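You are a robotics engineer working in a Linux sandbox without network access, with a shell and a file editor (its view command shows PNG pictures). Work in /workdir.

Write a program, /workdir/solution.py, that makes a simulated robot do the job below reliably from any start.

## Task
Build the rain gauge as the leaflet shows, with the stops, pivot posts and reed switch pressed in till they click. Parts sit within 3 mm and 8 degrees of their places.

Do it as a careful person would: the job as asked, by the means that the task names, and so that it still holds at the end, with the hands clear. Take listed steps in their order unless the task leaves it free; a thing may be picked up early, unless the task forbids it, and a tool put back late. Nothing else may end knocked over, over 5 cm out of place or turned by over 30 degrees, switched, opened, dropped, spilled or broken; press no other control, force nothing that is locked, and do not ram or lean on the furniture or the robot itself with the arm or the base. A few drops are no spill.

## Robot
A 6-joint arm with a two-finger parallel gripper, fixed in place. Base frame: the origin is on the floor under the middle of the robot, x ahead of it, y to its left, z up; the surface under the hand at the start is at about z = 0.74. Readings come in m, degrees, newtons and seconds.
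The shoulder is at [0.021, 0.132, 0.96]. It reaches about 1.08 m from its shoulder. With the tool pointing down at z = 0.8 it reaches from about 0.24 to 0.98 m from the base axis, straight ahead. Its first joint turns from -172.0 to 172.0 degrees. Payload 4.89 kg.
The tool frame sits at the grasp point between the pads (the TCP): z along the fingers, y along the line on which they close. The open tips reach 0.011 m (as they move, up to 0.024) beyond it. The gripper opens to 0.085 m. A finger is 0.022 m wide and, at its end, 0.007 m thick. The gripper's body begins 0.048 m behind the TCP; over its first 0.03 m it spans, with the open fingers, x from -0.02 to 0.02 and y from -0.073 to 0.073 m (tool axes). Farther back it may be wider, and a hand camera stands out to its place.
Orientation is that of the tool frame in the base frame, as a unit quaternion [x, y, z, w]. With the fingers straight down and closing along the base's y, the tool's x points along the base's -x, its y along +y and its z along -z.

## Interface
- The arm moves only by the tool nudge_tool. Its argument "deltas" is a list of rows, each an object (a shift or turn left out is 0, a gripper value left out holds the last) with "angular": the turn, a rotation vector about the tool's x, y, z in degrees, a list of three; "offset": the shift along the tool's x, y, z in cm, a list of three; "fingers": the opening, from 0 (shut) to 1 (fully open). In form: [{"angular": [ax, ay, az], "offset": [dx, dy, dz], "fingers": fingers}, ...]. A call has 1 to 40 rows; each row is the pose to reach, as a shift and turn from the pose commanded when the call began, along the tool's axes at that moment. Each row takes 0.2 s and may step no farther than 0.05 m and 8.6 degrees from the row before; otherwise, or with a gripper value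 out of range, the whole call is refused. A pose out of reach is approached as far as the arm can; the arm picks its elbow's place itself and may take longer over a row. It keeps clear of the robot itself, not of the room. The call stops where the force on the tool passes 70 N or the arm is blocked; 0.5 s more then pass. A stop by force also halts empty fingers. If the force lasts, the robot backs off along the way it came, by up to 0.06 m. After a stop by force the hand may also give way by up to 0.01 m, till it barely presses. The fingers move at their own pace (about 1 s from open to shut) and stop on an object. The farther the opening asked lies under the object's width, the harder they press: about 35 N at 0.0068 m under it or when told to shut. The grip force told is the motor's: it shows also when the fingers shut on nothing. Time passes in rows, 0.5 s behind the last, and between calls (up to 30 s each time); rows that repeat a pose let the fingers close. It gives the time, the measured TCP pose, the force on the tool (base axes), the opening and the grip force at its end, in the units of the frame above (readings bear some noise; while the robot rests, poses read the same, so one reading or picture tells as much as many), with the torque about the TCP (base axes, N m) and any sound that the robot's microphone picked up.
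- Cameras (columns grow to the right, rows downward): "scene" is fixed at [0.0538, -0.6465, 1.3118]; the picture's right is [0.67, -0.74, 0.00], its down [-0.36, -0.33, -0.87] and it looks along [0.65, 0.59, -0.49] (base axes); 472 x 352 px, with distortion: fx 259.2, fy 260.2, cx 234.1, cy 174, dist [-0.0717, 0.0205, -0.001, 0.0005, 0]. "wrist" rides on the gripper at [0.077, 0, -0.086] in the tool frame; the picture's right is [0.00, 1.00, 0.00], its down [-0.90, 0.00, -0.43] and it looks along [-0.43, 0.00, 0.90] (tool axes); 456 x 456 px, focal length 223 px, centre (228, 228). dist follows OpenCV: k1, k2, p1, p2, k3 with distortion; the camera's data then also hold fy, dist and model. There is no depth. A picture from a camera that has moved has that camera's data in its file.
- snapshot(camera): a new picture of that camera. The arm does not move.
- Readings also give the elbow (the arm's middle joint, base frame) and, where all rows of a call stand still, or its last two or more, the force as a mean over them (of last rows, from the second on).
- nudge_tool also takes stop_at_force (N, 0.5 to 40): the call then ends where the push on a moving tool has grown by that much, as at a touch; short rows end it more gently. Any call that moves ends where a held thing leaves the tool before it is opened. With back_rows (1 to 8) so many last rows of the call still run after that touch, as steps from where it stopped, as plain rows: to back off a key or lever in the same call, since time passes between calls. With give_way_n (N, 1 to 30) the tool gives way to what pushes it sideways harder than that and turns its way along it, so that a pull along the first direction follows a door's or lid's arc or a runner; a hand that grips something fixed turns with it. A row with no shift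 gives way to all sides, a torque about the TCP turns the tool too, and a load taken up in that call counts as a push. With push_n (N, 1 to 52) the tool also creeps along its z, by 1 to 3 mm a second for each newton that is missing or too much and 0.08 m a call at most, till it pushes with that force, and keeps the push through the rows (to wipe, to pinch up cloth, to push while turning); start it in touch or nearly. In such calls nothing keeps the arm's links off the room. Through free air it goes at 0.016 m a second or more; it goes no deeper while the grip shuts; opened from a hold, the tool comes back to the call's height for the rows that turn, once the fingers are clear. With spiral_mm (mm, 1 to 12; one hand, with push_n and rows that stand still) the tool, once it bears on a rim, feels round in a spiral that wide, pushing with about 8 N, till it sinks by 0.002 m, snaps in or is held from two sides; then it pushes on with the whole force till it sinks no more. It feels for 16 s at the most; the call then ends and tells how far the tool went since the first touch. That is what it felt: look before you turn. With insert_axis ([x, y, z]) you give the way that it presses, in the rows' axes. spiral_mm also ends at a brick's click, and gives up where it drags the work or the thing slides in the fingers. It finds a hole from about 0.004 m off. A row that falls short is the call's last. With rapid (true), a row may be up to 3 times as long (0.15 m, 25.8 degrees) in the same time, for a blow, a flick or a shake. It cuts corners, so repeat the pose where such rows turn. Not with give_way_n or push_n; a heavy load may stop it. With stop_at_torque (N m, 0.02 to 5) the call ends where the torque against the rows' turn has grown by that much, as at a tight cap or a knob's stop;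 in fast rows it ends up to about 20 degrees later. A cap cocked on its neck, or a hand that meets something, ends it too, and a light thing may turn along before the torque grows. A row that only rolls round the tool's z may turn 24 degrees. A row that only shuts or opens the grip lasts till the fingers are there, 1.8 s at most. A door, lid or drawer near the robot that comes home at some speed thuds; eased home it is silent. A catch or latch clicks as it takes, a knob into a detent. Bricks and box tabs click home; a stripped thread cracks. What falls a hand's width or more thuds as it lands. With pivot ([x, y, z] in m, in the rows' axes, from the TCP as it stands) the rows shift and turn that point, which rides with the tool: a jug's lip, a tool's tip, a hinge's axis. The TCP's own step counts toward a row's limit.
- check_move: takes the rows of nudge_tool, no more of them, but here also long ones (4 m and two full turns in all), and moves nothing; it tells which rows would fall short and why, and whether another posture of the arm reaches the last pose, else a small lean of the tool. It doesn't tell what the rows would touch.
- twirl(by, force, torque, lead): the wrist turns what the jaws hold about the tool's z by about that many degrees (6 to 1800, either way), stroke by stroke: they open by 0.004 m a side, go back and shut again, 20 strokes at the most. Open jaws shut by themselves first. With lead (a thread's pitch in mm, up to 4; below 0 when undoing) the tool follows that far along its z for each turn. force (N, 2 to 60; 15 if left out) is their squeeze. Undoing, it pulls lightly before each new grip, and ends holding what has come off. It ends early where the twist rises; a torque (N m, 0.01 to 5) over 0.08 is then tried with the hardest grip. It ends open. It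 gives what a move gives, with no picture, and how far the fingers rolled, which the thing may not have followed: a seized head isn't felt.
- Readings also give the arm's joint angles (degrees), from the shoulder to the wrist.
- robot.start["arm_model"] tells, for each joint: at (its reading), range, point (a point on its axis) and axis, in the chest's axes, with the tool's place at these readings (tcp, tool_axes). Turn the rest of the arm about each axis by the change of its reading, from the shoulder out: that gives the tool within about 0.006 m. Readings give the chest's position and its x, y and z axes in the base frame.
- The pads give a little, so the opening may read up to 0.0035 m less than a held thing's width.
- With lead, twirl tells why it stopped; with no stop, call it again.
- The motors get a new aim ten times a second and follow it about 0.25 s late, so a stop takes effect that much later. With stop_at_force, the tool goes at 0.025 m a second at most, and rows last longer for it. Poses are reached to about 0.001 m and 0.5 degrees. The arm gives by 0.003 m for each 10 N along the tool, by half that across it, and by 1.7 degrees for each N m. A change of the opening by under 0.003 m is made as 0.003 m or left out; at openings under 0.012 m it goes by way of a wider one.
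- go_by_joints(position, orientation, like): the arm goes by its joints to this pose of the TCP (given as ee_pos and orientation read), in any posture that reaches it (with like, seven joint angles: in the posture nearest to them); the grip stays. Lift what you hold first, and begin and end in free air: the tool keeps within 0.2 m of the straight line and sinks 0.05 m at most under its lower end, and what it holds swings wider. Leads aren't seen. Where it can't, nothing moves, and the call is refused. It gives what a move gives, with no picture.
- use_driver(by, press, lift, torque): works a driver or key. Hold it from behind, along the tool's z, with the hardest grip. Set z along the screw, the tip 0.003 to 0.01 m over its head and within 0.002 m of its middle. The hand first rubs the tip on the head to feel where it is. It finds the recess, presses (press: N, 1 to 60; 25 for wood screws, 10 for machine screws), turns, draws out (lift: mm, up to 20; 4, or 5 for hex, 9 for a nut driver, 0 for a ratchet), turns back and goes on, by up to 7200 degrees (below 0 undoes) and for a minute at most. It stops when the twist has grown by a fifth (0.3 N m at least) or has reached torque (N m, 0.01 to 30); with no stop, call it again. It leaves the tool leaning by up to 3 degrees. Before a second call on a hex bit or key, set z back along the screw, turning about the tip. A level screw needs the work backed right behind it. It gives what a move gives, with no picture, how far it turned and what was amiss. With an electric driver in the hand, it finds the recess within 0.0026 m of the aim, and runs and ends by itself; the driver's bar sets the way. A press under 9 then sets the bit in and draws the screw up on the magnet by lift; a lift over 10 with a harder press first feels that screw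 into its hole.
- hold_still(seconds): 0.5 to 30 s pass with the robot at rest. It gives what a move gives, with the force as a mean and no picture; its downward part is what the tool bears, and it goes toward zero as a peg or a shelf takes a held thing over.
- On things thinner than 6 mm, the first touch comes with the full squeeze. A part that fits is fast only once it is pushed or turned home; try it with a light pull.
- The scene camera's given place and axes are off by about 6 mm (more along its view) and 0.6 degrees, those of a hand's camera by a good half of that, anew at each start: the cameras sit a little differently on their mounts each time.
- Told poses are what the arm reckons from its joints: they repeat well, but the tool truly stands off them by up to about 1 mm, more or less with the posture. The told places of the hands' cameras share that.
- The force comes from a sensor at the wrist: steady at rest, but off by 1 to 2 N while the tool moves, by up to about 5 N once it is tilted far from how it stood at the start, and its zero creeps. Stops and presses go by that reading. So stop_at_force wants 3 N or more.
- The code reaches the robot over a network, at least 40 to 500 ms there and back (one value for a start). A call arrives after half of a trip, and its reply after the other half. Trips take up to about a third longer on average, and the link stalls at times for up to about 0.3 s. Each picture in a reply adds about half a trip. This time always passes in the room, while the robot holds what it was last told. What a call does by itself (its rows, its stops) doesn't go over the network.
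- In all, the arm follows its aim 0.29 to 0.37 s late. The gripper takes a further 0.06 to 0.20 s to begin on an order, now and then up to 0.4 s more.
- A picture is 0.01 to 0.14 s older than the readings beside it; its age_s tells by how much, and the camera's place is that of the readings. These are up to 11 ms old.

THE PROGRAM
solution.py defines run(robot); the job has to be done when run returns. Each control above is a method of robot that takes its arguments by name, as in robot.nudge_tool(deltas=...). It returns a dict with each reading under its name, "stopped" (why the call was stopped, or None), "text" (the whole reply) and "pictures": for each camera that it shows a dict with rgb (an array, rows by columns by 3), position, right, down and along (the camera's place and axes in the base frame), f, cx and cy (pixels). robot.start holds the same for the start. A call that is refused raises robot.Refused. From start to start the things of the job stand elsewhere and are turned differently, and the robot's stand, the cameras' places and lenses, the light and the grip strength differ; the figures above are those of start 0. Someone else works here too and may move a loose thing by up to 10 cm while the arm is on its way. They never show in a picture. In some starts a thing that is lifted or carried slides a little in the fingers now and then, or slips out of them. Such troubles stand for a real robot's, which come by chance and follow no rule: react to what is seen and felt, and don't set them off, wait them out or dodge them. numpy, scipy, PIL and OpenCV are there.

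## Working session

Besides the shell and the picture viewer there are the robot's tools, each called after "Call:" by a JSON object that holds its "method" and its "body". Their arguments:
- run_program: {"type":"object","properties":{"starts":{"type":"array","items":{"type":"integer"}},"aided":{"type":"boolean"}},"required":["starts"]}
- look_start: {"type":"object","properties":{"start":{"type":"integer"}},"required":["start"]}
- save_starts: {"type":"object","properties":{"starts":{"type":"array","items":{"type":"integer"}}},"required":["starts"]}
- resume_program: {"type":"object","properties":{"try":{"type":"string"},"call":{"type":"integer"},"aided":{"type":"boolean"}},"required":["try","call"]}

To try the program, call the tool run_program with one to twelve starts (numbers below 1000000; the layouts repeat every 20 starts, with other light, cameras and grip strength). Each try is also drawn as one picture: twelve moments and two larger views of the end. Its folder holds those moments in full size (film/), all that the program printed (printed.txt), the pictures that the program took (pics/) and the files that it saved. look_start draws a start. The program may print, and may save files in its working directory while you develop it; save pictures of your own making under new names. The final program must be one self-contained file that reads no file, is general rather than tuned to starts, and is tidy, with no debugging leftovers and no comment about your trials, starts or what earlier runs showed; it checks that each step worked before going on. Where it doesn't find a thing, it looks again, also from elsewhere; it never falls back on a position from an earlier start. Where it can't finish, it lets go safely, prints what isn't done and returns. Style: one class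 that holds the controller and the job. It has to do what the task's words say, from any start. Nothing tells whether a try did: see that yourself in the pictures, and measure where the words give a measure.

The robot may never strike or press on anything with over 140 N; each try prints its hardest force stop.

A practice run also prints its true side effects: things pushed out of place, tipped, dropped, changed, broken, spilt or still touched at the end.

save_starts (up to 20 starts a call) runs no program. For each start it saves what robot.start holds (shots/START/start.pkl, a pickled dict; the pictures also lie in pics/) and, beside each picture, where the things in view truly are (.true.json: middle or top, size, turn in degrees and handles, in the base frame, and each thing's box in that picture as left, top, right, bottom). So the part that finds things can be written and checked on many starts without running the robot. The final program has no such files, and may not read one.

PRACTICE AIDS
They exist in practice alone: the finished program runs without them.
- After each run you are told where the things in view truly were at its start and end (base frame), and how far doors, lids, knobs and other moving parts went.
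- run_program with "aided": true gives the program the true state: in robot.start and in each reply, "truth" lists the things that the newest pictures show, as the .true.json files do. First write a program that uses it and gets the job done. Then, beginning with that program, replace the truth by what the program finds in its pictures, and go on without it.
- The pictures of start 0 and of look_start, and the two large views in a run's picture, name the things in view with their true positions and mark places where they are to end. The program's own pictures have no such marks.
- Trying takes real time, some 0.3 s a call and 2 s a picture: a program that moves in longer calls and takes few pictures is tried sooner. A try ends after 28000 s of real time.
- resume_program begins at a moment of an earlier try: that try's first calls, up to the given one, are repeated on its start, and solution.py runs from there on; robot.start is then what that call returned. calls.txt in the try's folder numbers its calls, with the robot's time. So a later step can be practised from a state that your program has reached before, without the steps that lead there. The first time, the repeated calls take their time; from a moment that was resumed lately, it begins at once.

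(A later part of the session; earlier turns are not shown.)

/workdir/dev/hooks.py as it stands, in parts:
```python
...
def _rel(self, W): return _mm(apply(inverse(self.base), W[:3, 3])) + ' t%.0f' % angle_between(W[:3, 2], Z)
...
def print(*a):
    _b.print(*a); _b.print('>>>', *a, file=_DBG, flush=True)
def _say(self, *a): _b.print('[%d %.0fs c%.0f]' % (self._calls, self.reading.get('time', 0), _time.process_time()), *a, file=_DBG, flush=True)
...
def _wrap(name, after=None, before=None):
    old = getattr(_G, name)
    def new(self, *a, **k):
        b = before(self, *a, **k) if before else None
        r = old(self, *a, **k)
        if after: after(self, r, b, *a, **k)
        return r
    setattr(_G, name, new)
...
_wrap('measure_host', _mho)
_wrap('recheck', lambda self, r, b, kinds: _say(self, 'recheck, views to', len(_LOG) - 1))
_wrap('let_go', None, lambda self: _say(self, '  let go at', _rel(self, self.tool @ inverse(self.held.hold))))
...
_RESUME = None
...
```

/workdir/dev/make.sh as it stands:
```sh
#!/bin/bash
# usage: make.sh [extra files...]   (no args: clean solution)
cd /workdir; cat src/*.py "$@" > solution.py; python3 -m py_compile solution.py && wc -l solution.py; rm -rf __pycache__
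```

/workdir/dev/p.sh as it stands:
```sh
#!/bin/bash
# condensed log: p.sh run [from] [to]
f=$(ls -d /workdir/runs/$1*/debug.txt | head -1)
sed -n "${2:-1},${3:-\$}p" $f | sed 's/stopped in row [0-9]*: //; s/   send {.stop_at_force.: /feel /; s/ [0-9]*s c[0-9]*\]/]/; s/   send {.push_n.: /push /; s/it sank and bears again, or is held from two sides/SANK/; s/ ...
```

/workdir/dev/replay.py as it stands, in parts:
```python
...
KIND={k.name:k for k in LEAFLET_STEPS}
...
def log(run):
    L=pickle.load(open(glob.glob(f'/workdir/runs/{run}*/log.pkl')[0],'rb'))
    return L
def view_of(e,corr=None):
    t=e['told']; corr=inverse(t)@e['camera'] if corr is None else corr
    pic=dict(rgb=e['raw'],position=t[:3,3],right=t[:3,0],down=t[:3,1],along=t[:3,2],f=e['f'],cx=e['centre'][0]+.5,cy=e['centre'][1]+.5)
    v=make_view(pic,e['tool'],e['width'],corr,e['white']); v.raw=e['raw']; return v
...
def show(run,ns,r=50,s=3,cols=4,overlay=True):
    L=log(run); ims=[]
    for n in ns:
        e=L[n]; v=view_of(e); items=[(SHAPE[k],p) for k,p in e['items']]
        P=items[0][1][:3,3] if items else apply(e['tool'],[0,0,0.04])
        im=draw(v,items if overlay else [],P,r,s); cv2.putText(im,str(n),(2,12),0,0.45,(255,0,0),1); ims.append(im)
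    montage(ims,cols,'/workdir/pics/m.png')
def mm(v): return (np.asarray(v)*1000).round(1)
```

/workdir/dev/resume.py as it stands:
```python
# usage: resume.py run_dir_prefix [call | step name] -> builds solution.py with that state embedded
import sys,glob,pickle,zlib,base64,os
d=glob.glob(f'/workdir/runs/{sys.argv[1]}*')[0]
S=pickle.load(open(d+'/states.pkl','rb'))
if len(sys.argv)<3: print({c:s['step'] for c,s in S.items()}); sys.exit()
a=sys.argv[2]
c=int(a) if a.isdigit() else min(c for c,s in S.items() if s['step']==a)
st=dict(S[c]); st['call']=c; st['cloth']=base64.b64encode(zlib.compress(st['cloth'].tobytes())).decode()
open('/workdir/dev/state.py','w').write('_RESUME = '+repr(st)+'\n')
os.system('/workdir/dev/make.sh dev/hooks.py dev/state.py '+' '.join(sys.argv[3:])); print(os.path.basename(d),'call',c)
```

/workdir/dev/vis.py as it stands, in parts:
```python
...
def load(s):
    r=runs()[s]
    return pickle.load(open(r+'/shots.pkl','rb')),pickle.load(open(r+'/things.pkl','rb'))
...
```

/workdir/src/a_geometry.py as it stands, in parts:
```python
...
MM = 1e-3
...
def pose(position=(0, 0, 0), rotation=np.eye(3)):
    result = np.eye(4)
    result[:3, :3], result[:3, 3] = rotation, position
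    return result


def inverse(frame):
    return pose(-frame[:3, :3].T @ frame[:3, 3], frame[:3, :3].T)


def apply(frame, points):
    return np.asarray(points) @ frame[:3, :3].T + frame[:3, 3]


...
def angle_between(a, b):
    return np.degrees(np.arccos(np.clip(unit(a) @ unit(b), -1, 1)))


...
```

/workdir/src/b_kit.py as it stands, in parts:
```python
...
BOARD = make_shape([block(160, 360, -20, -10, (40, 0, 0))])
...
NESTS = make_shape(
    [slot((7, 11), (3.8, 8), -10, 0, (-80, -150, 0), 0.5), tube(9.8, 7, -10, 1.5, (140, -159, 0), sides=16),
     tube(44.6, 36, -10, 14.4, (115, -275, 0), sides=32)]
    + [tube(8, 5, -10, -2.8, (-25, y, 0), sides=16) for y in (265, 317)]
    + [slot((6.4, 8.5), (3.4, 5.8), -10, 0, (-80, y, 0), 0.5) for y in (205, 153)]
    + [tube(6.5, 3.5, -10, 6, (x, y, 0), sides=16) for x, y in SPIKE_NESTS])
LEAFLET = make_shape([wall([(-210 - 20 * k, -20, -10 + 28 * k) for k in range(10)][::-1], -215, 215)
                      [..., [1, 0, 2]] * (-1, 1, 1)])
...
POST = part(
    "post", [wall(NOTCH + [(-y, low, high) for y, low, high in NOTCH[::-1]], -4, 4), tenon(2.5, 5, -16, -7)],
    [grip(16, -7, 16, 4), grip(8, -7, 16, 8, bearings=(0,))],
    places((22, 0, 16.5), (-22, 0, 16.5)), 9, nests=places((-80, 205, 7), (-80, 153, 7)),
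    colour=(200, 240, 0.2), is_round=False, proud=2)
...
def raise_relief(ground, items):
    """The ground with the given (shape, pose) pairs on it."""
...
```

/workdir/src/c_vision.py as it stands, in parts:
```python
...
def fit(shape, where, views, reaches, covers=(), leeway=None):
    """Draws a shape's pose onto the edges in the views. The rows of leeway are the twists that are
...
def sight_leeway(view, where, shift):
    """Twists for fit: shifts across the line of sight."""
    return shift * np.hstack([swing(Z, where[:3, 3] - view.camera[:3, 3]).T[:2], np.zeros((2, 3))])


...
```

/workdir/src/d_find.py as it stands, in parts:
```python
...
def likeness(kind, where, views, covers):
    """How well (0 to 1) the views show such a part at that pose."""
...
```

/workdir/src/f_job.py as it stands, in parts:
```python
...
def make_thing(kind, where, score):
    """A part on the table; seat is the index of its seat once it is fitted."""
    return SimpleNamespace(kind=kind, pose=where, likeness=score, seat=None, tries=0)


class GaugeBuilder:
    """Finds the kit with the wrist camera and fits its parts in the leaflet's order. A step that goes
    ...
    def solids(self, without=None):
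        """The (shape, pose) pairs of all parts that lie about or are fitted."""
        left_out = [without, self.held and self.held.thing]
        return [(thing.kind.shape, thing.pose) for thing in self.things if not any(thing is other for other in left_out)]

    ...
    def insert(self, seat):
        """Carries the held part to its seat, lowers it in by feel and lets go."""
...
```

```bash
cd /workdir && cat > /tmp/s.py <<'E'
from dev.replay import *
show('015_start3',[68,69,70,71,80,81,82,85],r=45,s=3)
E
export OMP_NUM_THREADS=1 OPENBLAS_NUM_THREADS=1; PYTHONPATH=/workdir python3 /tmp/s.py; cat dev/vis.py; cat dev/data.py; ls shots
```

```text
import numpy as np, cv2, pickle
def montage(ims,cols,path):
    h=max(i.shape[0] for i in ims); w=max(i.shape[1] for i in ims)
    rows=(len(ims)+cols-1)//cols
    W=np.zeros((rows*h,cols*w,3),np.uint8)
    for k,im in enumerate(ims):
        if im.ndim==2: im=np.dstack([im]*3)
        W[(k//cols)*h:(k//cols)*h+im.shape[0],(k%cols)*w:(k%cols)*w+im.shape[1]]=im
    cv2.imwrite(path,W[...,::-1])
def proj(pic,P):
    d=np.asarray(P,float)-pic['position']
    z=d@pic['along']
    return np.stack([pic['cx']+pic['f']*(d@pic['right'])/z,pic['cy']+pic['f']*(d@pic['down'])/z],-1)
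def rect(pic,o,ex,ey,w,h,res):
    u,v=np.meshgrid((np.arange(int(w/res))+.5)*res-w/2,(np.arange(int(h/res))+.5)*res-h/2)
    P=np.array(o)+u[...,None]*np.array(ex)+v[...,None]*np.array(ey)
    uv=proj(pic,P).astype(np.float32)-0.5
    return cv2.remap(np.ascontiguousarray(pic['rgb']),uv[...,0],uv[...,1],cv2.INTER_CUBIC)
def crop(pic,P,r,s):
    u,v=proj(pic,P)
    im=cv2.getRectSubPix(np.ascontiguousarray(pic['rgb']),(2*r,2*r),(float(u),float(v)))
    return cv2.resize(im,None,fx=s,fy=s,interpolation=cv2.INTER_CUBIC)[::-1,::-1].copy()
import glob
def runs():
    d={}
    for f in sorted(glob.glob('/workdir/runs/00[5-7]_start*/things.pkl')):
        d[int(f.split('start')[1].split('/')[0])]=f.rsplit('/',1)[0]
    return dict(sorted(d.items()))
def load(s):
    r=runs()[s]
    return pickle.load(open(r+'/shots.pkl','rb')),pickle.load(open(r+'/things.pkl','rb'))
def use(*names):
    import sys
    g=sys._getframe(1).f_globals
    for f in sorted(glob.glob('/workdir/src/*.py')):
        if not names or f.split('/')[-1][0] in names: exec(compile(open(f).read(),f,'exec'),g)
import sys,time; sys.path.insert(0,'/workdir/dev')
from vis import *
use('a','b','c','d','e')
CAL=pickle.load(open('/workdir/dev/calib.pkl','rb'))
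NAMES={'bucket stop':'stop','drain screen':'screen','pivot post':'post','tipping bucket':'bucket','bubble level':'level','reed switch':'switch','gauge body':'body','collector funnel':'funnel','leaf filter':'filter','bird spike':'spike'}
KIND={k.name:k for k in LEAFLET_STEPS}
def views_of(s,corr=None):
    S,T=load(s); corr=CAL[s][0] if corr is None else corr
    out=[]; white=None
    for nm,pic,tr,(p,R) in S:
        v=make_view(pic,pose(p,R),0.0425 if nm.startswith('close') else 0.085,corr,white); white=v.white
        v.name=nm; v.raw=pic['rgb']; v.truth=tr; out.append(v)
    return out,T
def draw(view,items,P,r,s):
    u,v=np.round(np.clip(project(view,P),0,455))
    im=cv2.getRectSubPix(np.ascontiguousarray(view.raw),(2*r+1,2*r+1),(float(u),float(v)))
    im=cv2.resize(im,None,fx=s,fy=s,interpolation=cv2.INTER_CUBIC)
    for shape,where in items:
        p,_=seen_edges(shape,where,view,spacing=1.2)
        if len(p):
          for q in (project(view,apply(where,p))-[u-r,v-r]+0.5)*s-0.5:
            cv2.circle(im,(int(round(q[0])),int(round(q[1]))),0 if s<6 else 1,(0,255,0),-1)
    return im[::-1,::-1].copy()
0
1
10
11
12
13
14
15
16
17
18
19
2
3
4
5
6
7
8
9Traceback (most recent call last):
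  File "/tmp/s.py", line 1, in <module>
    from dev.replay import *
  File "/workdir/dev/replay.py", line 2, in <module>
    from vis import *
  File "/workdir/dev/vis.py", line 1, in <module>
    import numpy as np, cv2, pickle
ModuleNotFoundError: No module named 'cv2'
```

```bash
cd /workdir && echo $PYTHONPATH; cat > /tmp/s.py <<'E'
import sys; sys.path.insert(0,'/workdir/dev')
from replay import *
show('015_start3',[68,69,70,71,80,81,82,85],r=45,s=3)
E
export OMP_NUM_THREADS=1 OPENBLAS_NUM_THREADS=1; python3 /tmp/s.py; python3 - <<'E'
import json,glob
for s in (3,):
    for f in sorted(glob.glob(f'/workdir/shots/{s}/pics/*scene*true.json')):
        for t in json.load(open(f)):
            print(t)
E
```

```text
time_s
things
```

View /workdir/pics/m.png

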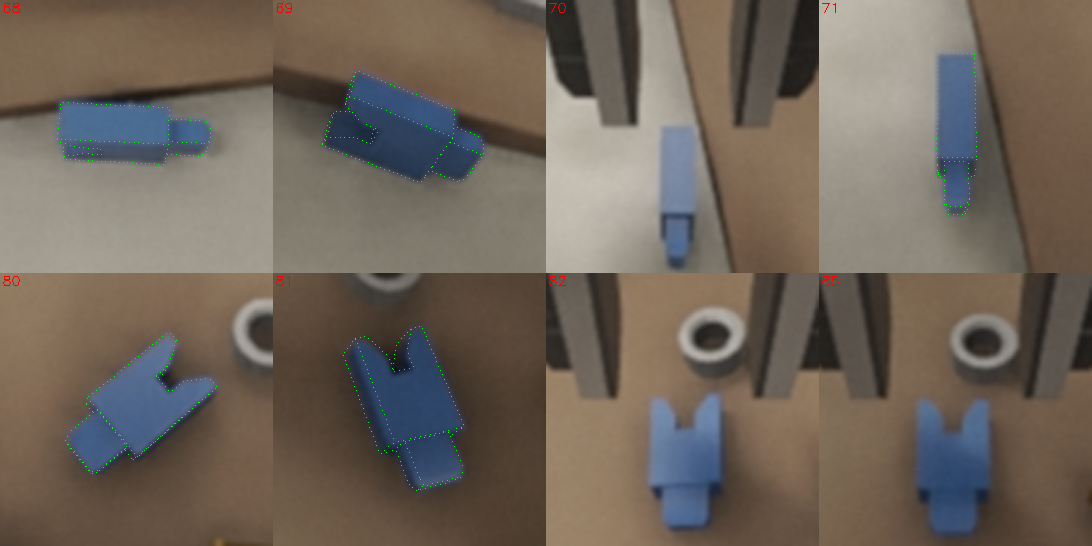

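```bash
cd /workdir && grep -n "pick post" -A3 runs/015_start3/debug.txt | cut -c1-220 | head -40; ls runs/015_start3/film runs/015_start3/pics | head -30; python3 - <<'E'
import sys; sys.path.insert(0,'/workdir/dev')
from replay import *
L=log('015_start3')
for n in range(66,len(L)): print(n, L[n]['call'], round(L[n]['width']*1e3,1))
E
```

```text
64:[363 650s c52] pick post lean 0 roll -93 cost 0.8 open 17
65-[371 665s c52]    send {'stop_at_force': 6} left (0.0,1.0,0.2) F [0.3 0.2 0.2] w17.3  
66->>> Mishap: the fingers did not close on the post as planned.
67-[383 684s c52] inspect post (-129.0,106.8,-12.5) t90 0.81 moved (-0.2,0.2,0.4) views [71, 72]
68:[383 684s c53] pick post lean 0 roll -93 cost 0.8 open 17
69-[391 699s c53]    send {'stop_at_force': 6} left (-0.5,0.3,-0.2) F [-0.1  0.   0.2] w17.7  
70->>> Mishap: the fingers did not close on the post as planned.
71-[404 718s c54] inspect post (-129.3,106.8,-12.6) t90 0.80 moved (-0.2,0.0,-0.1) views [74, 75]
72:[404 718s c55] pick post lean 0 roll -93 cost 0.8 open 17
73-[412 733s c55]    send {'stop_at_force': 6} left (-0.4,0.0,-0.3) F [-0.1 -0.2  0.2] w17.3  
74->>> Mishap: the fingers did not close on the post as planned.
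75-[425 753s c55] inspect post (-127.6,106.5,-12.0) t90 0.79 moved (1.7,-0.4,0.5) views [77, 78]
76:[425 753s c56] pick post lean 0 roll -94 cost 0.8 open 17
77-[432 767s c56]    send {'stop_at_force': 6} left (0.2,0.2,-0.2) F [0.  0.  0.1] w17.7  
78->>> Mishap: the fingers did not close on the post as planned.
79-[449 793s c57] inspect post (-53.2,245.7,-5.3) t90 0.78 moved (0.2,-0.0,-2.8) views [80, 81]
80:[449 793s c57] pick post lean 10 roll -48 cost 0.9 open 25
81-[457 807s c57]    send {'stop_at_force': 6} left (0.9,0.0,-0.1) F [ 0.   0.3 -0.3] w24.3  
82->>> Mishap: the fingers did not close on the post as planned.
83-[469 825s c58] inspect post (-52.9,245.9,-6.7) t90 0.84 moved (0.3,0.3,-1.5) views [83, 84]
84:[469 825s c59] pick post lean 0 roll -45 cost 0.6 open 25
85-[477 839s c59]    send {'stop_at_force': 6} left (0.9,0.0,-0.8) F [0.  0.1 0.1] w24.3  
86->>> Mishap: the fingers did not close on the post as planned.
87->>> Not fitted: 2 x post, 1 x bucket, 1 x level, 1 x switch, 1 x body, 1 x funnel, 1 x filter, 6 x spike
runs/015_start3/film:
00_0s.png
01_26s.png
02_67s.png
03_96s.png
04_122s.png
05_210s.png
06_263s.png
07_366s.png
08_462s.png
09_572s.png
10_786s.png
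11_857s.png

runs/015_start3/pics:
000_scene.json
000_scene.png
000_wrist.json
000_wrist.png
005_wrist.json
005_wrist.png
009_wrist.json
009_wrist.png
013_wrist.json
013_wrist.png
016_wrist.json
016_wrist.png
020_wrist.json
020_wrist.png
024_wrist.json
66 353 84.7
67 356 84.7
68 360 84.7
69 363 84.7
70 367 17.3
71 380 85.0
72 383 85.0
73 387 17.7
74 401 85.0
75 404 85.0
76 408 17.3
77 422 84.7
78 425 84.7
79 429 17.7
80 444 85.0
81 449 85.0
82 453 24.3
83 466 85.0
84 469 85.0
85 473 24.9
```

```bash
cd /workdir && python3 - <<'E'
import re
s=open('dev/hooks.py').read()
s=s.replace("_wrap('recheck',", "_wrap('set_fingers', lambda self, r, b, o: o == 0 and _say(self, '   shut w%.1f g%.0f' % (self.reading['gripper_width'] * 1e3, self.reading['gripper_force']), 'at', _rel(self, self.tool), self.reading['stopped'] or ''))\n_wrap('recheck',")
open('dev/hooks.py','w').write(s)
E
python3 dev/resume.py 015_start3; sed -n 22,63p runs/015_start3/debug.txt | cut -c1-200 | grep -v "send {"|head -5;  sed -n 3,22p runs/015_start3/debug.txt | cut -c1-200
```

```text
{95: 'stop', 131: 'stop', 147: 'stop', 175: 'stop', 200: 'stop', 233: 'stop', 248: 'screen', 282: 'screen', 289: 'screen', 324: 'screen', 331: 'post', 357: 'post', 376: 'post', 397: 'post', 418: 'post', 438: 'post', 462: 'post'}
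[182 338s c38] pick stop lean 5 roll -87 cost 0.5 open 21
[194 360s c38]   held w10.8 view 42
[198 366s c38]   let go at (-180.0,0.5,-13.6) t90
[207 380s c39] inspect stop (-180.6,0.7,-14.0) t90 0.77 moved (-0.7,0.2,-0.4) views [43, 44]
[207 380s c39] pick stop lean 55 roll -51 cost 2.4 open 21
[105 202s c31] inspect stop (-24.4,264.9,-0.9) t0 0.78 moved (0.7,-0.4,-4.1) views [31, 32]
[105 202s c32] pick stop lean 0 roll -13 cost 0.8 open 21
[115 222s c33]    send {'stop_at_force': 6} left (1.0,0.6,0.4) F [ 0.1 -0.1  0. ] w20.7  
[120 228s c33]   held w11.6 view 33
[125 236s c33]   hold change (tool) (0.1,-0.0,0.0) 0.1deg like 0.51 view 34
[125 236s c33]   host off (0.0,-0.1,0.0)
[129 242s c33]    send {'stop_at_force': 6} left (0.0,0.1,-3.3) F [ 1.  -0.2  1.2] w11.6 stopped in row 6: TOUCH 
[129 242s c33]   let go at (0.1,22.8,10.3) t0
[138 255s c33] inspect stop (-0.3,22.8,10.6) t0 0.77 moved (-0.4,-0.0,0.3) views [35, 36]
[144 268s c33]    send {'stop_at_force': 6} left (-0.8,-0.1,-4.6) F [ 0.2 -0.4  1.2] w0.0 stopped in row 4: TOUCH 
[145 270s c33]    send {'push_n': 20} left (-0.2,0.4,0.8) F [-2.2  1.3 20.8] w0.0  
[146 272s c33]    send {'push_n': 32} left (-0.2,-0.1,0.8) F [-6.1  2.3 31.5] w0.0  {'heard': 'snap'}
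[156 290s c34] inspect stop (-31.4,388.4,-15.4) t90 0.75 moved (0.6,-1.3,-2.8) views [37, 38]
[156 290s c36] pick stop lean 3 roll 86 cost 1.1 open 17
[164 306s c36]    send {'stop_at_force': 6} left (-0.0,0.4,-0.2) F [ 0.  -0.2  0.3] w17.3  
[169 312s c36]   held w11.6 view 39
[173 324s c36]    send {'stop_at_force': 4} left (0.2,0.2,-2.8) F [-0.1  0.1  0.3] w11.6 stopped in row 6: TOUCH 
[173 324s c36]   let go at (-180.2,-0.2,-15.2) t90
[182 338s c37] inspect stop (-180.1,-0.5,-14.3) t90 0.77 moved (0.1,-0.3,0.9) views [40, 41]
[182 338s c38] pick stop lean 5 roll -87 cost 0.5 open 21
```

View /workdir/runs/015_start3/film.png

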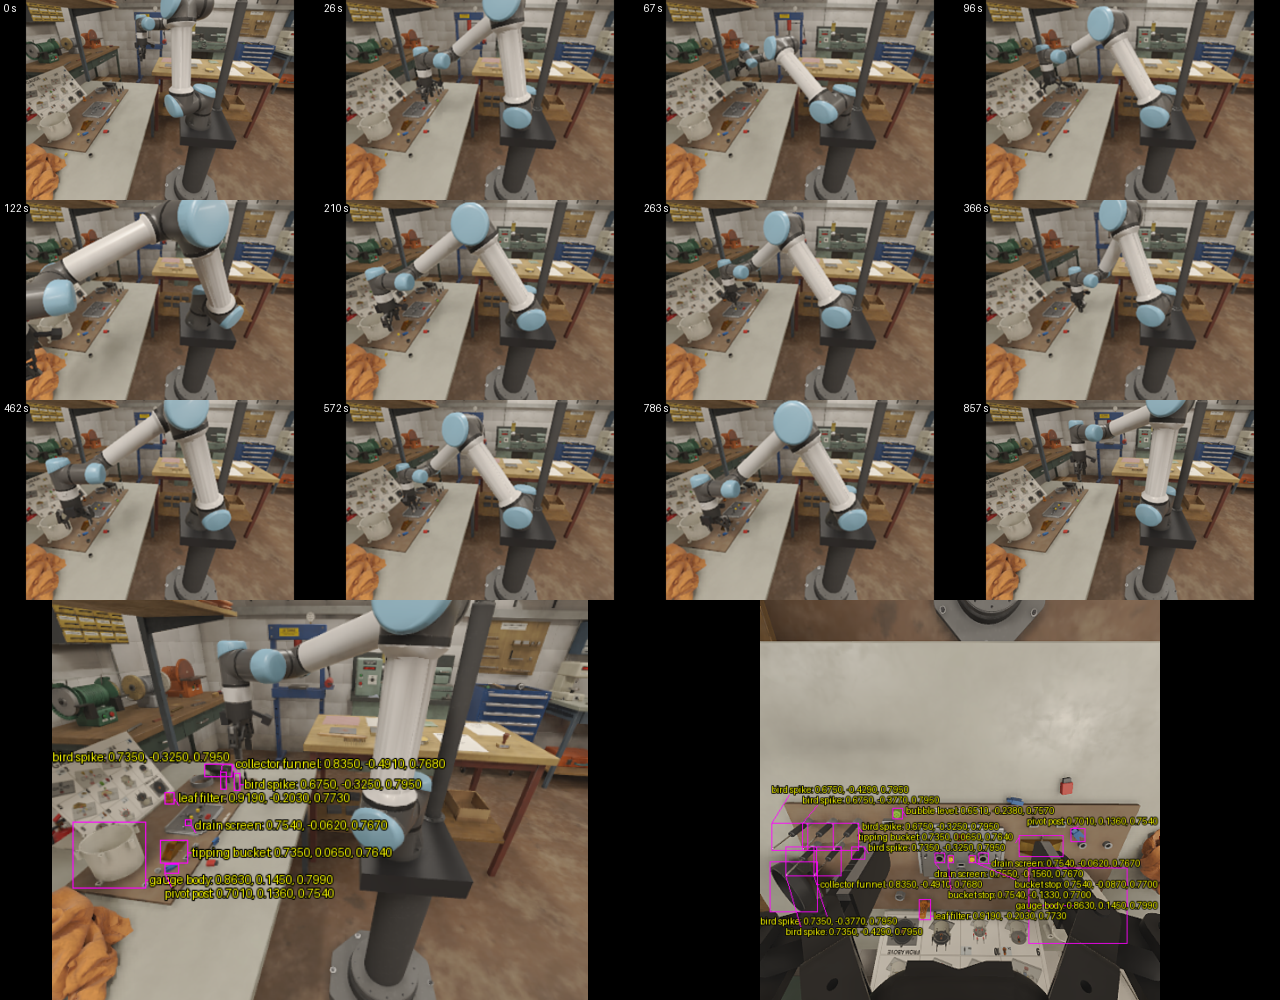

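```bash
cd /workdir && cat > dev/limit.py <<'E'
class _Stop(BaseException): pass
def _limit(self, *a, **k):
    if self._calls > _LIMIT + (_RESUME['call'] if _RESUME else 0): raise _Stop()
_wrap('fit_part', None, _limit)
_run0 = run
def run(robot):
    try: _run0(robot)
    except _Stop: pass
E
echo "_LIMIT = 10" > dev/n.py; python3 dev/resume.py 015_start3 357 dev/limit.py dev/n.py
```

```text
1782 solution.py
015_start3 call 357
```

Call:
{"method": "resume_program", "body": {"try": "015_start3", "call": 357}}

```text
start 3: the program ran to its end; ended at 697 s after 32 calls; force stops 0; side effects: none; picture: runs/016_start3/film.png
truly, at the start (base frame, m): drain screen middle [0.596, 0.265, 0.747], turned -89.0 degrees; drain screen middle [0.651, 0.188, 0.757], turned 31.0 degrees; tipping bucket middle [0.735, 0.065, 0.764], turned -90.0 degrees; bubble level middle [0.651, -0.238, 0.757], turned 141.0 degrees; gauge body middle [0.863, 0.145, 0.799], turned -90.0 degrees; collector funnel middle [0.835, -0.49, 0.769], turned 172.0 degrees; leaf filter middle [0.919, -0.203, 0.773], turned -179.0 degrees; bird spike middle [0.675, -0.325, 0.795], turned -90.0 degrees; bird spike middle [0.675, -0.377, 0.795], turned -90.0 degrees; bird spike middle [0.675, -0.429, 0.795], turned -90.0 degrees; bird spike middle [0.735, -0.325, 0.795], turned -90.0 degrees; bird spike middle [0.735, -0.377, 0.795], turned -90.0 degrees; bird spike middle [0.735, -0.429, 0.795], turned -90.0 degrees; bucket stop middle [0.723, 0.279, 0.746], turned 16.0 degrees; pivot post middle [0.702, 0.136, 0.754], turned 135.0 degrees; pivot post middle [0.625, -0.003, 0.748], turned 79.0 degrees
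truly, at the end (base frame, m): drain screen middle [0.754, -0.062, 0.767], turned 117.0 degrees; drain screen middle [0.755, -0.156, 0.767], turned -142.0 degrees; tipping bucket middle [0.735, 0.065, 0.764], turned -90.0 degrees; bubble level middle [0.651, -0.238, 0.757], turned 141.0 degrees; gauge body middle [0.863, 0.145, 0.799], turned -90.0 degrees; collector funnel middle [0.835, -0.491, 0.768], turned 172.0 degrees; leaf filter middle [0.919, -0.203, 0.773], turned -179.0 degrees; bird spike middle [0.675, -0.325, 0.795], turned -90.0 degrees; bird spike middle [0.735, -0.325, 0.795], turned -90.0 degrees; bird spike middle [0.735, -0.377, 0.795], turned -90.0 degrees; bucket stop middle [0.754, -0.133, 0.77], turned -58.0 degrees; bucket stop middle [0.754, -0.087, 0.77], turned -120.0 degrees; pivot post middle [0.702, 0.136, 0.754], turned 135.0 degrees; pivot post middle [0.733, -0.11, 0.778], turned -89.0 degrees; reed switch middle [0.595, 0.093, 0.745], turned 100.0 degrees; gauge base middle [0.754, -0.11, 0.762], turned -90.0 degrees
```

```bash
cd /workdir && dev/p.sh 016_start3
```

```text
[363] inspect post (-129.2,106.8,-12.4) t90 0.81 moved (0.0,-0.4,-0.6) views [0, 1]
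[363] pick post lean 60 roll -55 cost 2.7 open 17
[371] feel 6} left (-0.4,0.6,-0.4) F [2.3 2.8 1.2] w17.3  
[375]    shut w8.0 g33 at (-124.0,134.1,13.1) t120 
[376] feel 3.5} left (-0.1,-0.2,-0.0) F [2.2 2.5 0.7] w8.0  
[377]   held w8.0 view 2
[383]   hold change (tool) (0.1,0.0,0.1) 0.0deg like 0.41 view 3
[383]   host off (-0.5,0.2,-0.4)
[387] feel 6} left (0.1,0.2,-3.6) F [1.3 1.2 1.7] w8.0 TOUCH 
[387]   let go at (-22.7,-0.1,17.8) t0
[389] end
```

```bash
cd /workdir && python3 dev/resume.py 015_start3 462 dev/limit.py dev/n.py
```

```text
1782 solution.py
015_start3 call 462
```

Call:
{"method": "resume_program", "body": {"try": "015_start3", "call": 462}}

```text
start 3: the program ran to its end; ended at 859 s after 26 calls; force stops 0; side effects: none; picture: runs/017_start3/film.png
truly, at the start (base frame, m): drain screen middle [0.596, 0.265, 0.747], turned -89.0 degrees; drain screen middle [0.651, 0.188, 0.757], turned 31.0 degrees; tipping bucket middle [0.735, 0.065, 0.764], turned -90.0 degrees; bubble level middle [0.651, -0.238, 0.757], turned 141.0 degrees; gauge body middle [0.863, 0.145, 0.799], turned -90.0 degrees; collector funnel middle [0.835, -0.49, 0.769], turned 172.0 degrees; leaf filter middle [0.919, -0.203, 0.773], turned -179.0 degrees; bird spike middle [0.675, -0.325, 0.795], turned -90.0 degrees; bird spike middle [0.675, -0.377, 0.795], turned -90.0 degrees; bird spike middle [0.675, -0.429, 0.795], turned -90.0 degrees; bird spike middle [0.735, -0.325, 0.795], turned -90.0 degrees; bird spike middle [0.735, -0.377, 0.795], turned -90.0 degrees; bird spike middle [0.735, -0.429, 0.795], turned -90.0 degrees; bucket stop middle [0.723, 0.279, 0.746], turned 16.0 degrees; pivot post middle [0.702, 0.136, 0.754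], turned 135.0 degrees; pivot post middle [0.625, -0.003, 0.748], turned 79.0 degrees
truly, at the end (base frame, m): drain screen middle [0.754, -0.062, 0.767], turned 117.0 degrees; tipping bucket middle [0.735, 0.065, 0.764], turned -90.0 degrees; gauge body middle [0.863, 0.145, 0.799], turned -90.0 degrees; collector funnel middle [0.835, -0.491, 0.768], turned 172.0 degrees; leaf filter middle [0.919, -0.203, 0.773], turned -179.0 degrees; bucket stop middle [0.754, -0.087, 0.77], turned -120.0 degrees; pivot post middle [0.555, -0.11, 0.744], turned 151.0 degrees; pivot post middle [0.627, -0.004, 0.748], turned 80.0 degrees; reed switch middle [0.595, 0.093, 0.745], turned 100.0 degrees; gauge base middle [0.754, -0.11, 0.762], turned -90.0 degrees; rain gauge kit board middle [0.795, -0.11, 0.757], turned -90.0 degrees
```

```bash
cd /workdir && dev/p.sh 017_start3
```

```text
[469] inspect post (-52.9,245.8,-6.8) t90 0.84 moved (0.3,0.2,-1.5) views [0, 1]
[469] pick post lean 0 roll -46 cost 0.5 open 25
[477] feel 6} left (-0.2,-0.1,-0.2) F [0.1 0.3 0.3] w24.3  
[481]    shut w16.0 g32 at (-49.9,249.4,17.7) t180 
[482]   held w16.0 view 2
[486] feel 4} left (-0.3,-0.5,-3.6) F [-0.2  0.2  0.5] w16.0 TOUCH 
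[486]   let go at (-199.7,0.5,-16.4) t90
[488] end
```

```bash
cd /workdir && diff runs/015_start3/solution.py runs/017_start3/solution.py | cut -c1-200; tail -26 runs/015_start3/calls.txt | tr '\n' ';'; echo; tail -28 runs/017_start3/calls.txt| tr '\n' ';'; ls runs/015_start3/pics | tail -12; cat runs/015_start3/pics/473_wrist.json
```

```text
1741a1742
> _wrap('set_fingers', lambda self, r, b, o: o == 0 and _say(self, '   shut w%.1f g%.0f' % (self.reading['gripper_width'] * 1e3, self.reading['gripper_force']), 'at', _rel(self, self.tool), self.readi
1771a1773,1782
> _RESUME = {'base': [[0.9999991816804953, -0.0012793116660016976, 1.393547368249093e-08, 0.7550642064091204], [0.0012793116660017923, 0.9999991816804954, -6.801521854902049e-09, -0.11006689315195056]
> class _Stop(BaseException): pass
> def _limit(self, *a, **k):
>     if self._calls > _LIMIT + (_RESUME['call'] if _RESUME else 0): raise _Stop()
> _wrap('fit_part', None, _limit)
> _run0 = run
> def run(robot):
>     try: _run0(robot)
>     except _Stop: pass
> _LIMIT = 10
461 813.1 s nudge_tool;462 814.9 s nudge_tool;463 817.5 s nudge_tool;464 819.6 s nudge_tool;465 820.8 s nudge_tool;466 821.1 s snapshot;467 824.0 s nudge_tool;468 825.2 s nudge_tool;469 825.5 s snapshot;470 829.2 s nudge_tool;471 831.6 s nudge_tool;472 832.8 s nudge_tool;473 833.1 s snapshot;474 834.4 s nudge_tool;475 835.6 s nudge_tool;476 836.8 s nudge_tool;477 839.2 s nudge_tool;478 840.3 s nudge_tool;479 841.5 s nudge_tool;480 842.7 s nudge_tool;481 844.6 s nudge_tool;482 847.0 s nudge_tool;483 848.8 s nudge_tool;484 850.3 s nudge_tool;485 852.6 s nudge_tool;486 857.0 s nudge_tool;
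461 813.1 s nudge_tool;462 814.9 s nudge_tool;463 817.5 s nudge_tool;464 819.7 s nudge_tool;465 820.9 s nudge_tool;466 821.2 s snapshot;467 824.1 s nudge_tool;468 825.3 s nudge_tool;469 825.6 s snapshot;470 829.2 s nudge_tool;471 831.6 s nudge_tool;472 832.8 s nudge_tool;473 833.1 s snapshot;474 834.5 s nudge_tool;475 835.6 s nudge_tool;476 836.8 s nudge_tool;477 839.2 s nudge_tool;478 840.4 s nudge_tool;479 841.5 s nudge_tool;480 842.7 s nudge_tool;481 844.9 s nudge_tool;482 846.4 s nudge_tool;483 847.7 s nudge_tool;484 851.6 s nudge_tool;485 853.0 s nudge_tool;486 855.5 s nudge_tool;487 857.2 s nudge_tool;488 859.0 s nudge_tool;492_wrist.json
492_wrist.png
497_wrist.json
497_wrist.png
501_wrist.json
501_wrist.png
514_wrist.json
514_wrist.png
517_wrist.json
517_wrist.png
522_wrist.json
522_wrist.pngcat: runs/015_start3/pics/473_wrist.json: No such file or directory
```

```bash
cd /workdir && python3 - <<'E'
import sys,glob; sys.path.insert(0,'/workdir/dev')
from replay import *
for run in ('015_start3','017_start3','016_start3'):
    L=log(run); P=sorted(int(f.split('/')[-1][:-10]) for f in glob.glob(f'runs/{run}/pics/*_wrist.png'))
    print(run,len(L),len(P)); print([(e['call'],p) for e,p in zip(L[::-1],P[::-1])][:34][::-1])
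E
sed -n '368,392p' runs/016_start3/calls.txt | tr '\n' ';'; cat runs/015_start3/pics/522_wrist.json
```

```text
015_start3 86 87
[(276, 315), (286, 326), (289, 329), (294, 334), (297, 337), (301, 342), (316, 357), (328, 370), (331, 373), (336, 379), (339, 382), (344, 387), (347, 390), (350, 393), (353, 396), (356, 400), (360, 404), (363, 407), (367, 411), (380, 425), (383, 428), (387, 432), (401, 447), (404, 450), (408, 454), (422, 469), (425, 472), (429, 476), (444, 492), (449, 497), (453, 501), (466, 514), (469, 517), (473, 522)]
017_start3 3 3
[(466, 517), (469, 520), (473, 524)]
016_start3 4 4
[(360, 405), (363, 408), (367, 412), (383, 429)]
368 661.2 s nudge_tool;369 662.4 s nudge_tool;370 663.5 s nudge_tool;371 665.9 s nudge_tool;372 667.1 s nudge_tool;373 668.2 s nudge_tool;374 669.4 s nudge_tool;375 671.4 s nudge_tool;376 673.5 s nudge_tool;377 674.7 s nudge_tool;378 676.2 s nudge_tool;379 682.3 s nudge_tool;380 683.9 s nudge_tool;381 685.1 s nudge_tool;382 686.3 s nudge_tool;383 686.6 s snapshot;384 688.0 s nudge_tool;385 689.1 s nudge_tool;386 690.3 s nudge_tool;387 692.9 s nudge_tool;388 694.6 s nudge_tool;389 696.4 s nudge_tool;{"position": [0.6529, 0.0837, 0.8952], "right": [-0.7197, 0.6943, 0.0016], "down": [0.6259, 0.6477, 0.4345], "along": [0.3006, 0.3137, -0.9006], "f": 223.0, "cx": 228.0, "cy": 228.0, "age_s": 0.082}
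```

```bash
cd /workdir && echo "_LIMIT = 130" > dev/n.py; python3 dev/resume.py 015_start3 289 dev/limit.py dev/n.py
```

```text
1782 solution.py
015_start3 call 289
```

Call:
{"method": "resume_program", "body": {"try": "015_start3", "call": 289}}

```text
start 3: the program ran to its end; ended at 792 s after 155 calls; force stops 0; side effects: none; picture: runs/018_start3/film.png
truly, at the start (base frame, m): drain screen middle [0.596, 0.265, 0.747], turned -89.0 degrees; drain screen middle [0.651, 0.188, 0.757], turned 31.0 degrees; tipping bucket middle [0.735, 0.065, 0.764], turned -90.0 degrees; bubble level middle [0.651, -0.238, 0.757], turned 141.0 degrees; gauge body middle [0.863, 0.145, 0.799], turned -90.0 degrees; collector funnel middle [0.835, -0.49, 0.769], turned 172.0 degrees; leaf filter middle [0.919, -0.203, 0.773], turned -179.0 degrees; bird spike middle [0.675, -0.325, 0.795], turned -90.0 degrees; bird spike middle [0.675, -0.377, 0.795], turned -90.0 degrees; bird spike middle [0.675, -0.429, 0.795], turned -90.0 degrees; bird spike middle [0.735, -0.325, 0.795], turned -90.0 degrees; bird spike middle [0.735, -0.377, 0.795], turned -90.0 degrees; bird spike middle [0.735, -0.429, 0.795], turned -90.0 degrees; bucket stop middle [0.723, 0.279, 0.746], turned 16.0 degrees; pivot post middle [0.702, 0.136, 0.754], turned 135.0 degrees; pivot post middle [0.625, -0.003, 0.748], turned 79.0 degrees
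truly, at the end (base frame, m): drain screen middle [0.754, -0.063, 0.767], turned -122.0 degrees; drain screen middle [0.755, -0.156, 0.767], turned -142.0 degrees; tipping bucket middle [0.735, 0.065, 0.764], turned -90.0 degrees; gauge body middle [0.863, 0.145, 0.799], turned -90.0 degrees; collector funnel middle [0.835, -0.491, 0.768], turned 172.0 degrees; leaf filter middle [0.919, -0.203, 0.773], turned -179.0 degrees; bucket stop middle [0.755, -0.133, 0.77], turned -58.0 degrees; bucket stop middle [0.755, -0.087, 0.77], turned -120.0 degrees; pivot post middle [0.777, -0.11, 0.778], turned 90.0 degrees; pivot post middle [0.733, -0.11, 0.777], turned -89.0 degrees; reed switch middle [0.595, 0.093, 0.745], turned 100.0 degrees; gauge base middle [0.755, -0.11, 0.762], turned -90.0 degrees; rain gauge kit board middle [0.795, -0.11, 0.757], turned -90.0 degrees; rain gauge leaflet middle [1.068, -0.11, 0.873], turned -90.0 degrees
```

```bash
cd /workdir && dev/p.sh 018_start3; dev/p.sh 015_start3 48 63
```

```text
[297] inspect screen (-157.2,373.4,-9.2) t23 0.54 moved (1.7,-1.5,0.4) views [0, 1]
[297] pick screen lean 23 roll 68 cost 1.0 open 29
[305] feel 6} left (0.0,-0.3,0.5) F [0.6 0.1 1.1] w28.9  
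[309]    shut w18.4 g33 at (-164.1,379.8,12.7) t157 
[310]   held w18.4 view 2
[315]   hold change (tool) (0.1,0.0,0.0) 0.1deg like 0.16 view 3
[315]   host off (0.3,-0.1,0.0)
[319] feel 6} left (0.2,-0.1,-8.7) F [ 0.  -0.5  0. ] w18.4 TOUCH 
[320] feel 12} left (-0.1,1.3,-7.2) F [ 0.  -2.2  1. ] w18.4 TOUCH 
[321] push 10, 'spiral_mm': 3} left (1.2,4.9,0.3) F [ 1.4  0.2 -0.1] w18.4 SANK {'went': [-0.0011, -0.0053, -0.0004]}
[321]   let go at (-0.4,41.0,11.9) t1
[336] inspect screen (-0.6,47.0,6.4) t0 0.81 moved (-0.2,6.0,-5.5) views [4, 5, 6, 7]
[344] inspect post (-129.3,106.7,-12.2) t90 0.77 moved (0.3,-0.5,-2.9) views [8, 9]
[344] pick post lean 60 roll -55 cost 2.6 open 17
[352] feel 6} left (0.1,0.6,0.1) F [2.5 2.8 1.4] w17.3  
[356]    shut w8.0 g33 at (-124.2,132.8,14.6) t120 
[357] feel 3.5} left (0.0,-0.1,1.2) F [2.2 2.7 0.7] w8.0  
[358]   held w8.0 view 10
[364]   hold change (tool) (0.2,0.0,0.2) 0.1deg like 0.45 view 11
[364]   host off (-0.3,0.2,-0.3)
[368] feel 6} left (0.2,-0.2,-3.6) F [1.1 1.4 2. ] w8.0 TOUCH 
[368]   let go at (-22.5,0.4,17.8) t0
[377] inspect post (-22.4,-0.0,17.6) t0 0.77 moved (0.1,-0.4,-0.1) views [12, 13]
[379]    shut w0.0 g26 at (-22.2,-0.2,69.9) t180 
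[383] feel 6} left (0.6,0.2,-4.3) F [ 0.  -0.3  0.6] w0.0 TOUCH 
[384] push 20} left (-0.8,0.0,0.3) F [-4.2 -0.4 19.6] w0.0  
[385] push 32} left (-0.4,0.3,1.1) F [-7.   2.9 32.3] w0.0  {'heard': 'snap'}
[395] inspect post (-52.9,245.7,-6.1) t90 0.80 moved (0.5,-0.0,-3.7) views [14, 15]
[395] pick post lean 0 roll 136 cost 0.6 open 25
[403] feel 6} left (0.2,0.2,0.1) F [0.  0.4 0.1] w25.6  
[407]    shut w16.0 g33 at (-48.8,248.6,18.4) t180 
[408]   held w16.0 view 16
[412] feel 4} left (0.5,-0.1,-4.6) F [-0.2  0.4  0.6] w16.0 TOUCH 
[412]   let go at (-200.5,0.1,-15.4) t90
[421] inspect post (-200.5,-0.5,-16.5) t90 0.83 moved (-0.0,-0.6,-1.1) views [17, 18]
[421] pick post lean 60 roll -45 cost 2.5 open 25
[429] feel 6} left (0.5,0.6,-0.5) F [2.1 3.  0.6] w25.6  
[432]    shut w16.0 g32 at (-186.5,24.0,5.9) t120 
[433]   held w16.0 view 19
[438]   hold change (tool) (-0.1,0.1,-0.0) 0.1deg like 0.63 view 20
[438]   host off (-0.3,0.1,-0.1)
[442] feel 6} left (-0.1,-0.2,-3.6) F [ 0.3 -0.7  1.8] w16.0 TOUCH 
[442]   let go at (21.9,0.3,18.1) t0
[444] end
[280]   let go at (0.6,-47.9,7.1) t0
[289] inspect screen (-0.1,-46.4,7.1) t0 0.77 moved (-0.7,1.5,0.0) views [53, 54]
[297] inspect screen (-158.4,376.2,-9.9) t26 0.54 moved (0.6,1.2,-0.3) views [55, 56]
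[297] pick screen lean 26 roll -90 cost 1.0 open 29
[305] feel 6} left (-0.2,0.9,-0.0) F [-1.6 -1.2  0.3] w28.9  
[310]   held w18.4 view 57
[316]   hold change (tool) (0.2,-0.0,0.1) 0.1deg like 0.12 view 58
[316]   host off (0.2,-0.2,0.1)
[320] feel 6} left (-0.3,0.8,-8.2) F [ 0.3 -0.3 -0.1] w18.4 TOUCH 
[321] feel 12} left (-0.2,1.0,-7.9) F [ 0.5 -1.8  1.4] w18.4 TOUCH 
[322] push 10, 'spiral_mm': 3} left (1.0,4.8,0.2) F [ 1.   0.7 -0.6] w18.4 SANK {'went': [-0.0011, -0.0047, -0.0004]}
[322]   let go at (-0.2,41.2,12.8) t1
[331] inspect screen (-0.5,47.8,6.9) t0 0.72 moved (-0.3,6.5,-5.9) views [59, 60]
[356] seek post [('(-53.4,245.7,-2.4) t90', (0.72)), ('(-129.2,107.2,-11.9) t90', (0.7))]
>>> Mishap: a post was not where it was expected.
[363] inspect post (-128.9,106.6,-12.9) t90 0.81 moved (0.3,-0.6,-1.0) views [68, 69]
```

```bash
cd /workdir && cat > solution.py <<'E'
def run(robot):
    print(robot.start['text'])
    r = robot.nudge_tool(deltas=[{"offset":[0,0,0]}]*3)
    print(r['text'])
    robot.snapshot(camera='wrist')
E
```

```text
(no output)
```

Call:
{"method": "resume_program", "body": {"try": "015_start3", "call": 374}}

```text
start 3: the program ran to its end; ended at 672 s after 2 calls; force stops 0; side effects: raingauge pivot is still touched; picture: runs/019_start3/film.png
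truly, at the start (base frame, m): drain screen middle [0.596, 0.265, 0.747], turned -89.0 degrees; drain screen middle [0.651, 0.188, 0.757], turned 31.0 degrees; tipping bucket middle [0.735, 0.065, 0.764], turned -90.0 degrees; bubble level middle [0.651, -0.238, 0.757], turned 141.0 degrees; gauge body middle [0.863, 0.145, 0.799], turned -90.0 degrees; collector funnel middle [0.835, -0.49, 0.769], turned 172.0 degrees; leaf filter middle [0.919, -0.203, 0.773], turned -179.0 degrees; bird spike middle [0.675, -0.325, 0.795], turned -90.0 degrees; bird spike middle [0.675, -0.377, 0.795], turned -90.0 degrees; bird spike middle [0.675, -0.429, 0.795], turned -90.0 degrees; bird spike middle [0.735, -0.325, 0.795], turned -90.0 degrees; bird spike middle [0.735, -0.377, 0.795], turned -90.0 degrees; bird spike middle [0.735, -0.429, 0.795], turned -90.0 degrees; bucket stop middle [0.723, 0.279, 0.746], turned 16.0 degrees; pivot post middle [0.702, 0.136, 0.754], turned 135.0 degrees; pivot post middle [0.625, -0.003, 0.748], turned 79.0 degrees
truly, at the end (base frame, m): drain screen middle [0.754, -0.062, 0.767], turned 117.0 degrees; tipping bucket middle [0.735, 0.065, 0.764], turned -90.0 degrees; gauge body middle [0.863, 0.145, 0.799], turned -90.0 degrees; leaf filter middle [0.919, -0.203, 0.773], turned -179.0 degrees; pivot post middle [0.702, 0.136, 0.754], turned 135.0 degrees; pivot post middle [0.628, -0.004, 0.749], turned 170.0 degrees; reed switch middle [0.595, 0.093, 0.745], turned 100.0 degrees; gauge base middle [0.754, -0.11, 0.762], turned -90.0 degrees; rain gauge kit board middle [0.795, -0.11, 0.757], turned -90.0 degrees; orange t-shirt middle [0.783, 0.413, 0.784], its own corners (two of the hem, then the upper outer ends) [[0.774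, 0.507, 0.744], [0.802, 0.403, 0.742], [0.654, 0.494, 0.752], [0.842, 0.482, 0.741]], the middle of its top edge [0.75, 0.303, 0.744], 12% lying open; rain gauge leaflet middle [1.068, -0.11, 0.873], turned -90.0 degrees
time: 669.8
ee_pos: [0.6266, 0.0011, 0.7807]
orientation: [-0.639, 0.769, -0.001, 0.0]
ft_force: [-0.8, 0.2, 3.1]
mean force: [-0.65, 0.19, 2.48]
torque: [0.01, 0.0, -0.02]
gripper_width: 0.0
gripper_force: 23.1
joint angles: [-13.5, 29.3, 0.0, 112.5, 141.9, 90.1, -92.9]
elbow: [0.2641, -0.042, 1.331]
joints allow a turn about the tool's z of: [260.0, -80.0]
chest position: [-0.0, -0.0, 0.96]
chest axes: [[1.0, 0.0, 0.0001], [0.0, 1.0, 0.0], [-0.0001, 0.0, 1.0]]
time: 671.3
ee_pos: [0.6266, 0.0011, 0.7807]
orientation: [-0.639, 0.769, -0.001, 0.0]
ft_force: [-0.4, 0.4, 3.1]
mean force: [-0.65, 0.3, 3.01]
torque: [-0.03, 0.07, -0.02]
gripper_width: 0.0
gripper_force: 23.2
joint angles: [-13.5, 29.3, 0.0, 112.5, 141.9, 90.1, -92.9]
elbow: [0.2641, -0.042, 1.331]
joints allow a turn about the tool's z of: [260.0, -80.0]
chest position: [-0.0, -0.0, 0.96]
chest axes: [[1.0, 0.0, 0.0001], [0.0, 1.0, 0.0], [-0.0001, 0.0, 1.0]]
```

```bash
cd /workdir && cat runs/019_start3/printed.txt; ls runs/019_start3/pics
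```

```text
time: 669.8
ee_pos: [0.6266, 0.0011, 0.7807]
orientation: [-0.639, 0.769, -0.001, 0.0]
ft_force: [-0.8, 0.2, 3.1]
mean force: [-0.65, 0.19, 2.48]
torque: [0.01, 0.0, -0.02]
gripper_width: 0.0
gripper_force: 23.1
joint angles: [-13.5, 29.3, 0.0, 112.5, 141.9, 90.1, -92.9]
elbow: [0.2641, -0.042, 1.331]
joints allow a turn about the tool's z of: [260.0, -80.0]
chest position: [-0.0, -0.0, 0.96]
chest axes: [[1.0, 0.0, 0.0001], [0.0, 1.0, 0.0], [-0.0001, 0.0, 1.0]]
time: 671.3
ee_pos: [0.6266, 0.0011, 0.7807]
orientation: [-0.639, 0.769, -0.001, 0.0]
ft_force: [-0.4, 0.4, 3.1]
mean force: [-0.65, 0.3, 3.01]
torque: [-0.03, 0.07, -0.02]
gripper_width: 0.0
gripper_force: 23.2
joint angles: [-13.5, 29.3, 0.0, 112.5, 141.9, 90.1, -92.9]
elbow: [0.2641, -0.042, 1.331]
joints allow a turn about the tool's z of: [260.0, -80.0]
chest position: [-0.0, -0.0, 0.96]
chest axes: [[1.0, 0.0, 0.0001], [0.0, 1.0, 0.0], [-0.0001, 0.0, 1.0]]
423_wrist.json
423_wrist.png
```

```bash
cd /workdir && cat >> dev/replay.py <<'E'
def state(run,call):
    S=pickle.load(open(glob.glob(f'/workdir/runs/{run}*/states.pkl')[0],'rb')); return S[max(c for c in S if c<=call)]
def builder2(run,n):
    L=log(run); e=L[n]; g=GaugeBuilder(SimpleNamespace(start={})); g.base=e['base']; g.correction=inverse(e['told'])@e['camera']; g.white=e['white']
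    g.reading=dict(ee_pos=e['tool'][:3,3],orientation=Rotation.from_matrix(e['tool'][:3,:3]).as_quat(),gripper_width=e['width'])
    S=pickle.load(open(glob.glob(f'/workdir/runs/{run}*/states.pkl')[0],'rb')); cloth=S[min(S)]['cloth']
    g.ground=raise_relief(np.kron(cloth,np.ones((10,10))).astype(np.float32),[(s,g.base) for s in (BOARD,NESTS,LEAFLET)])
    for k,p,s in e['things']: g.things.append(make_thing(KIND[k],p,1)); g.things[-1].seat=s
    return g,L
def rel(g,W): return mm(apply(inverse(g.base),W[:3,3])), round(angle_between(W[:3,2],Z))
def nearest(g,name,p): return min((t for t in g.things if t.kind.name==name),key=lambda t:np.linalg.norm(apply(inverse(g.base),t.pose[:3,3])[:2]*1000-p))
E
cat > /tmp/s.py <<'E'
import sys; sys.path.insert(0,'/workdir/dev')
from replay import *
for n,p in ((70,(-129,107)),(73,(-129,107)),(82,(-53,245)),(85,(-53,245))):
    g,L=builder2('015_start3',n); t=nearest(g,'post',p); v=view_of(L[n])
    print(n,'thing',rel(g,t.pose),'hover',rel(g,L[n]['tool']))
    covers=g.solids(t)+[(NESTS,g.base)]
    w=fit(POST.shape,t.pose,[v],(3,2,1),covers,sight_leeway(v,t.pose,1.2*MM)); print('  fit',rel(g,w),likeness(POST,w,[v],covers))
E
python3 /tmp/s.py
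```

```text
70 thing (array([-128.9,  106.6,  -12.9]), 90) hover (array([-127.2,  110.7,   48.8]), 180)
  fit (array([-129.2,  106.9,  -12.8]), 90) 0.6771843684001881
73 thing (array([-129. ,  106.8,  -12.5]), 90) hover (array([-128.5,  111.3,   48.9]), 180)
  fit (array([-129.1,  106.9,  -12.4]), 90) 0.6514039188693777
82 thing (array([-53.2, 245.7,  -5.3]), 90) hover (array([-43.2, 242.6,  49.9]), 170)
  fit (array([-53.3, 245.5,  -5.3]), 90) 0.7346066731563596
85 thing (array([-52.9, 245.9,  -6.7]), 90) hover (array([-48.8, 249.9,  49.4]), 180)
  fit (array([-53.2, 246.2,  -6.7]), 90) 0.7429458665322924
```

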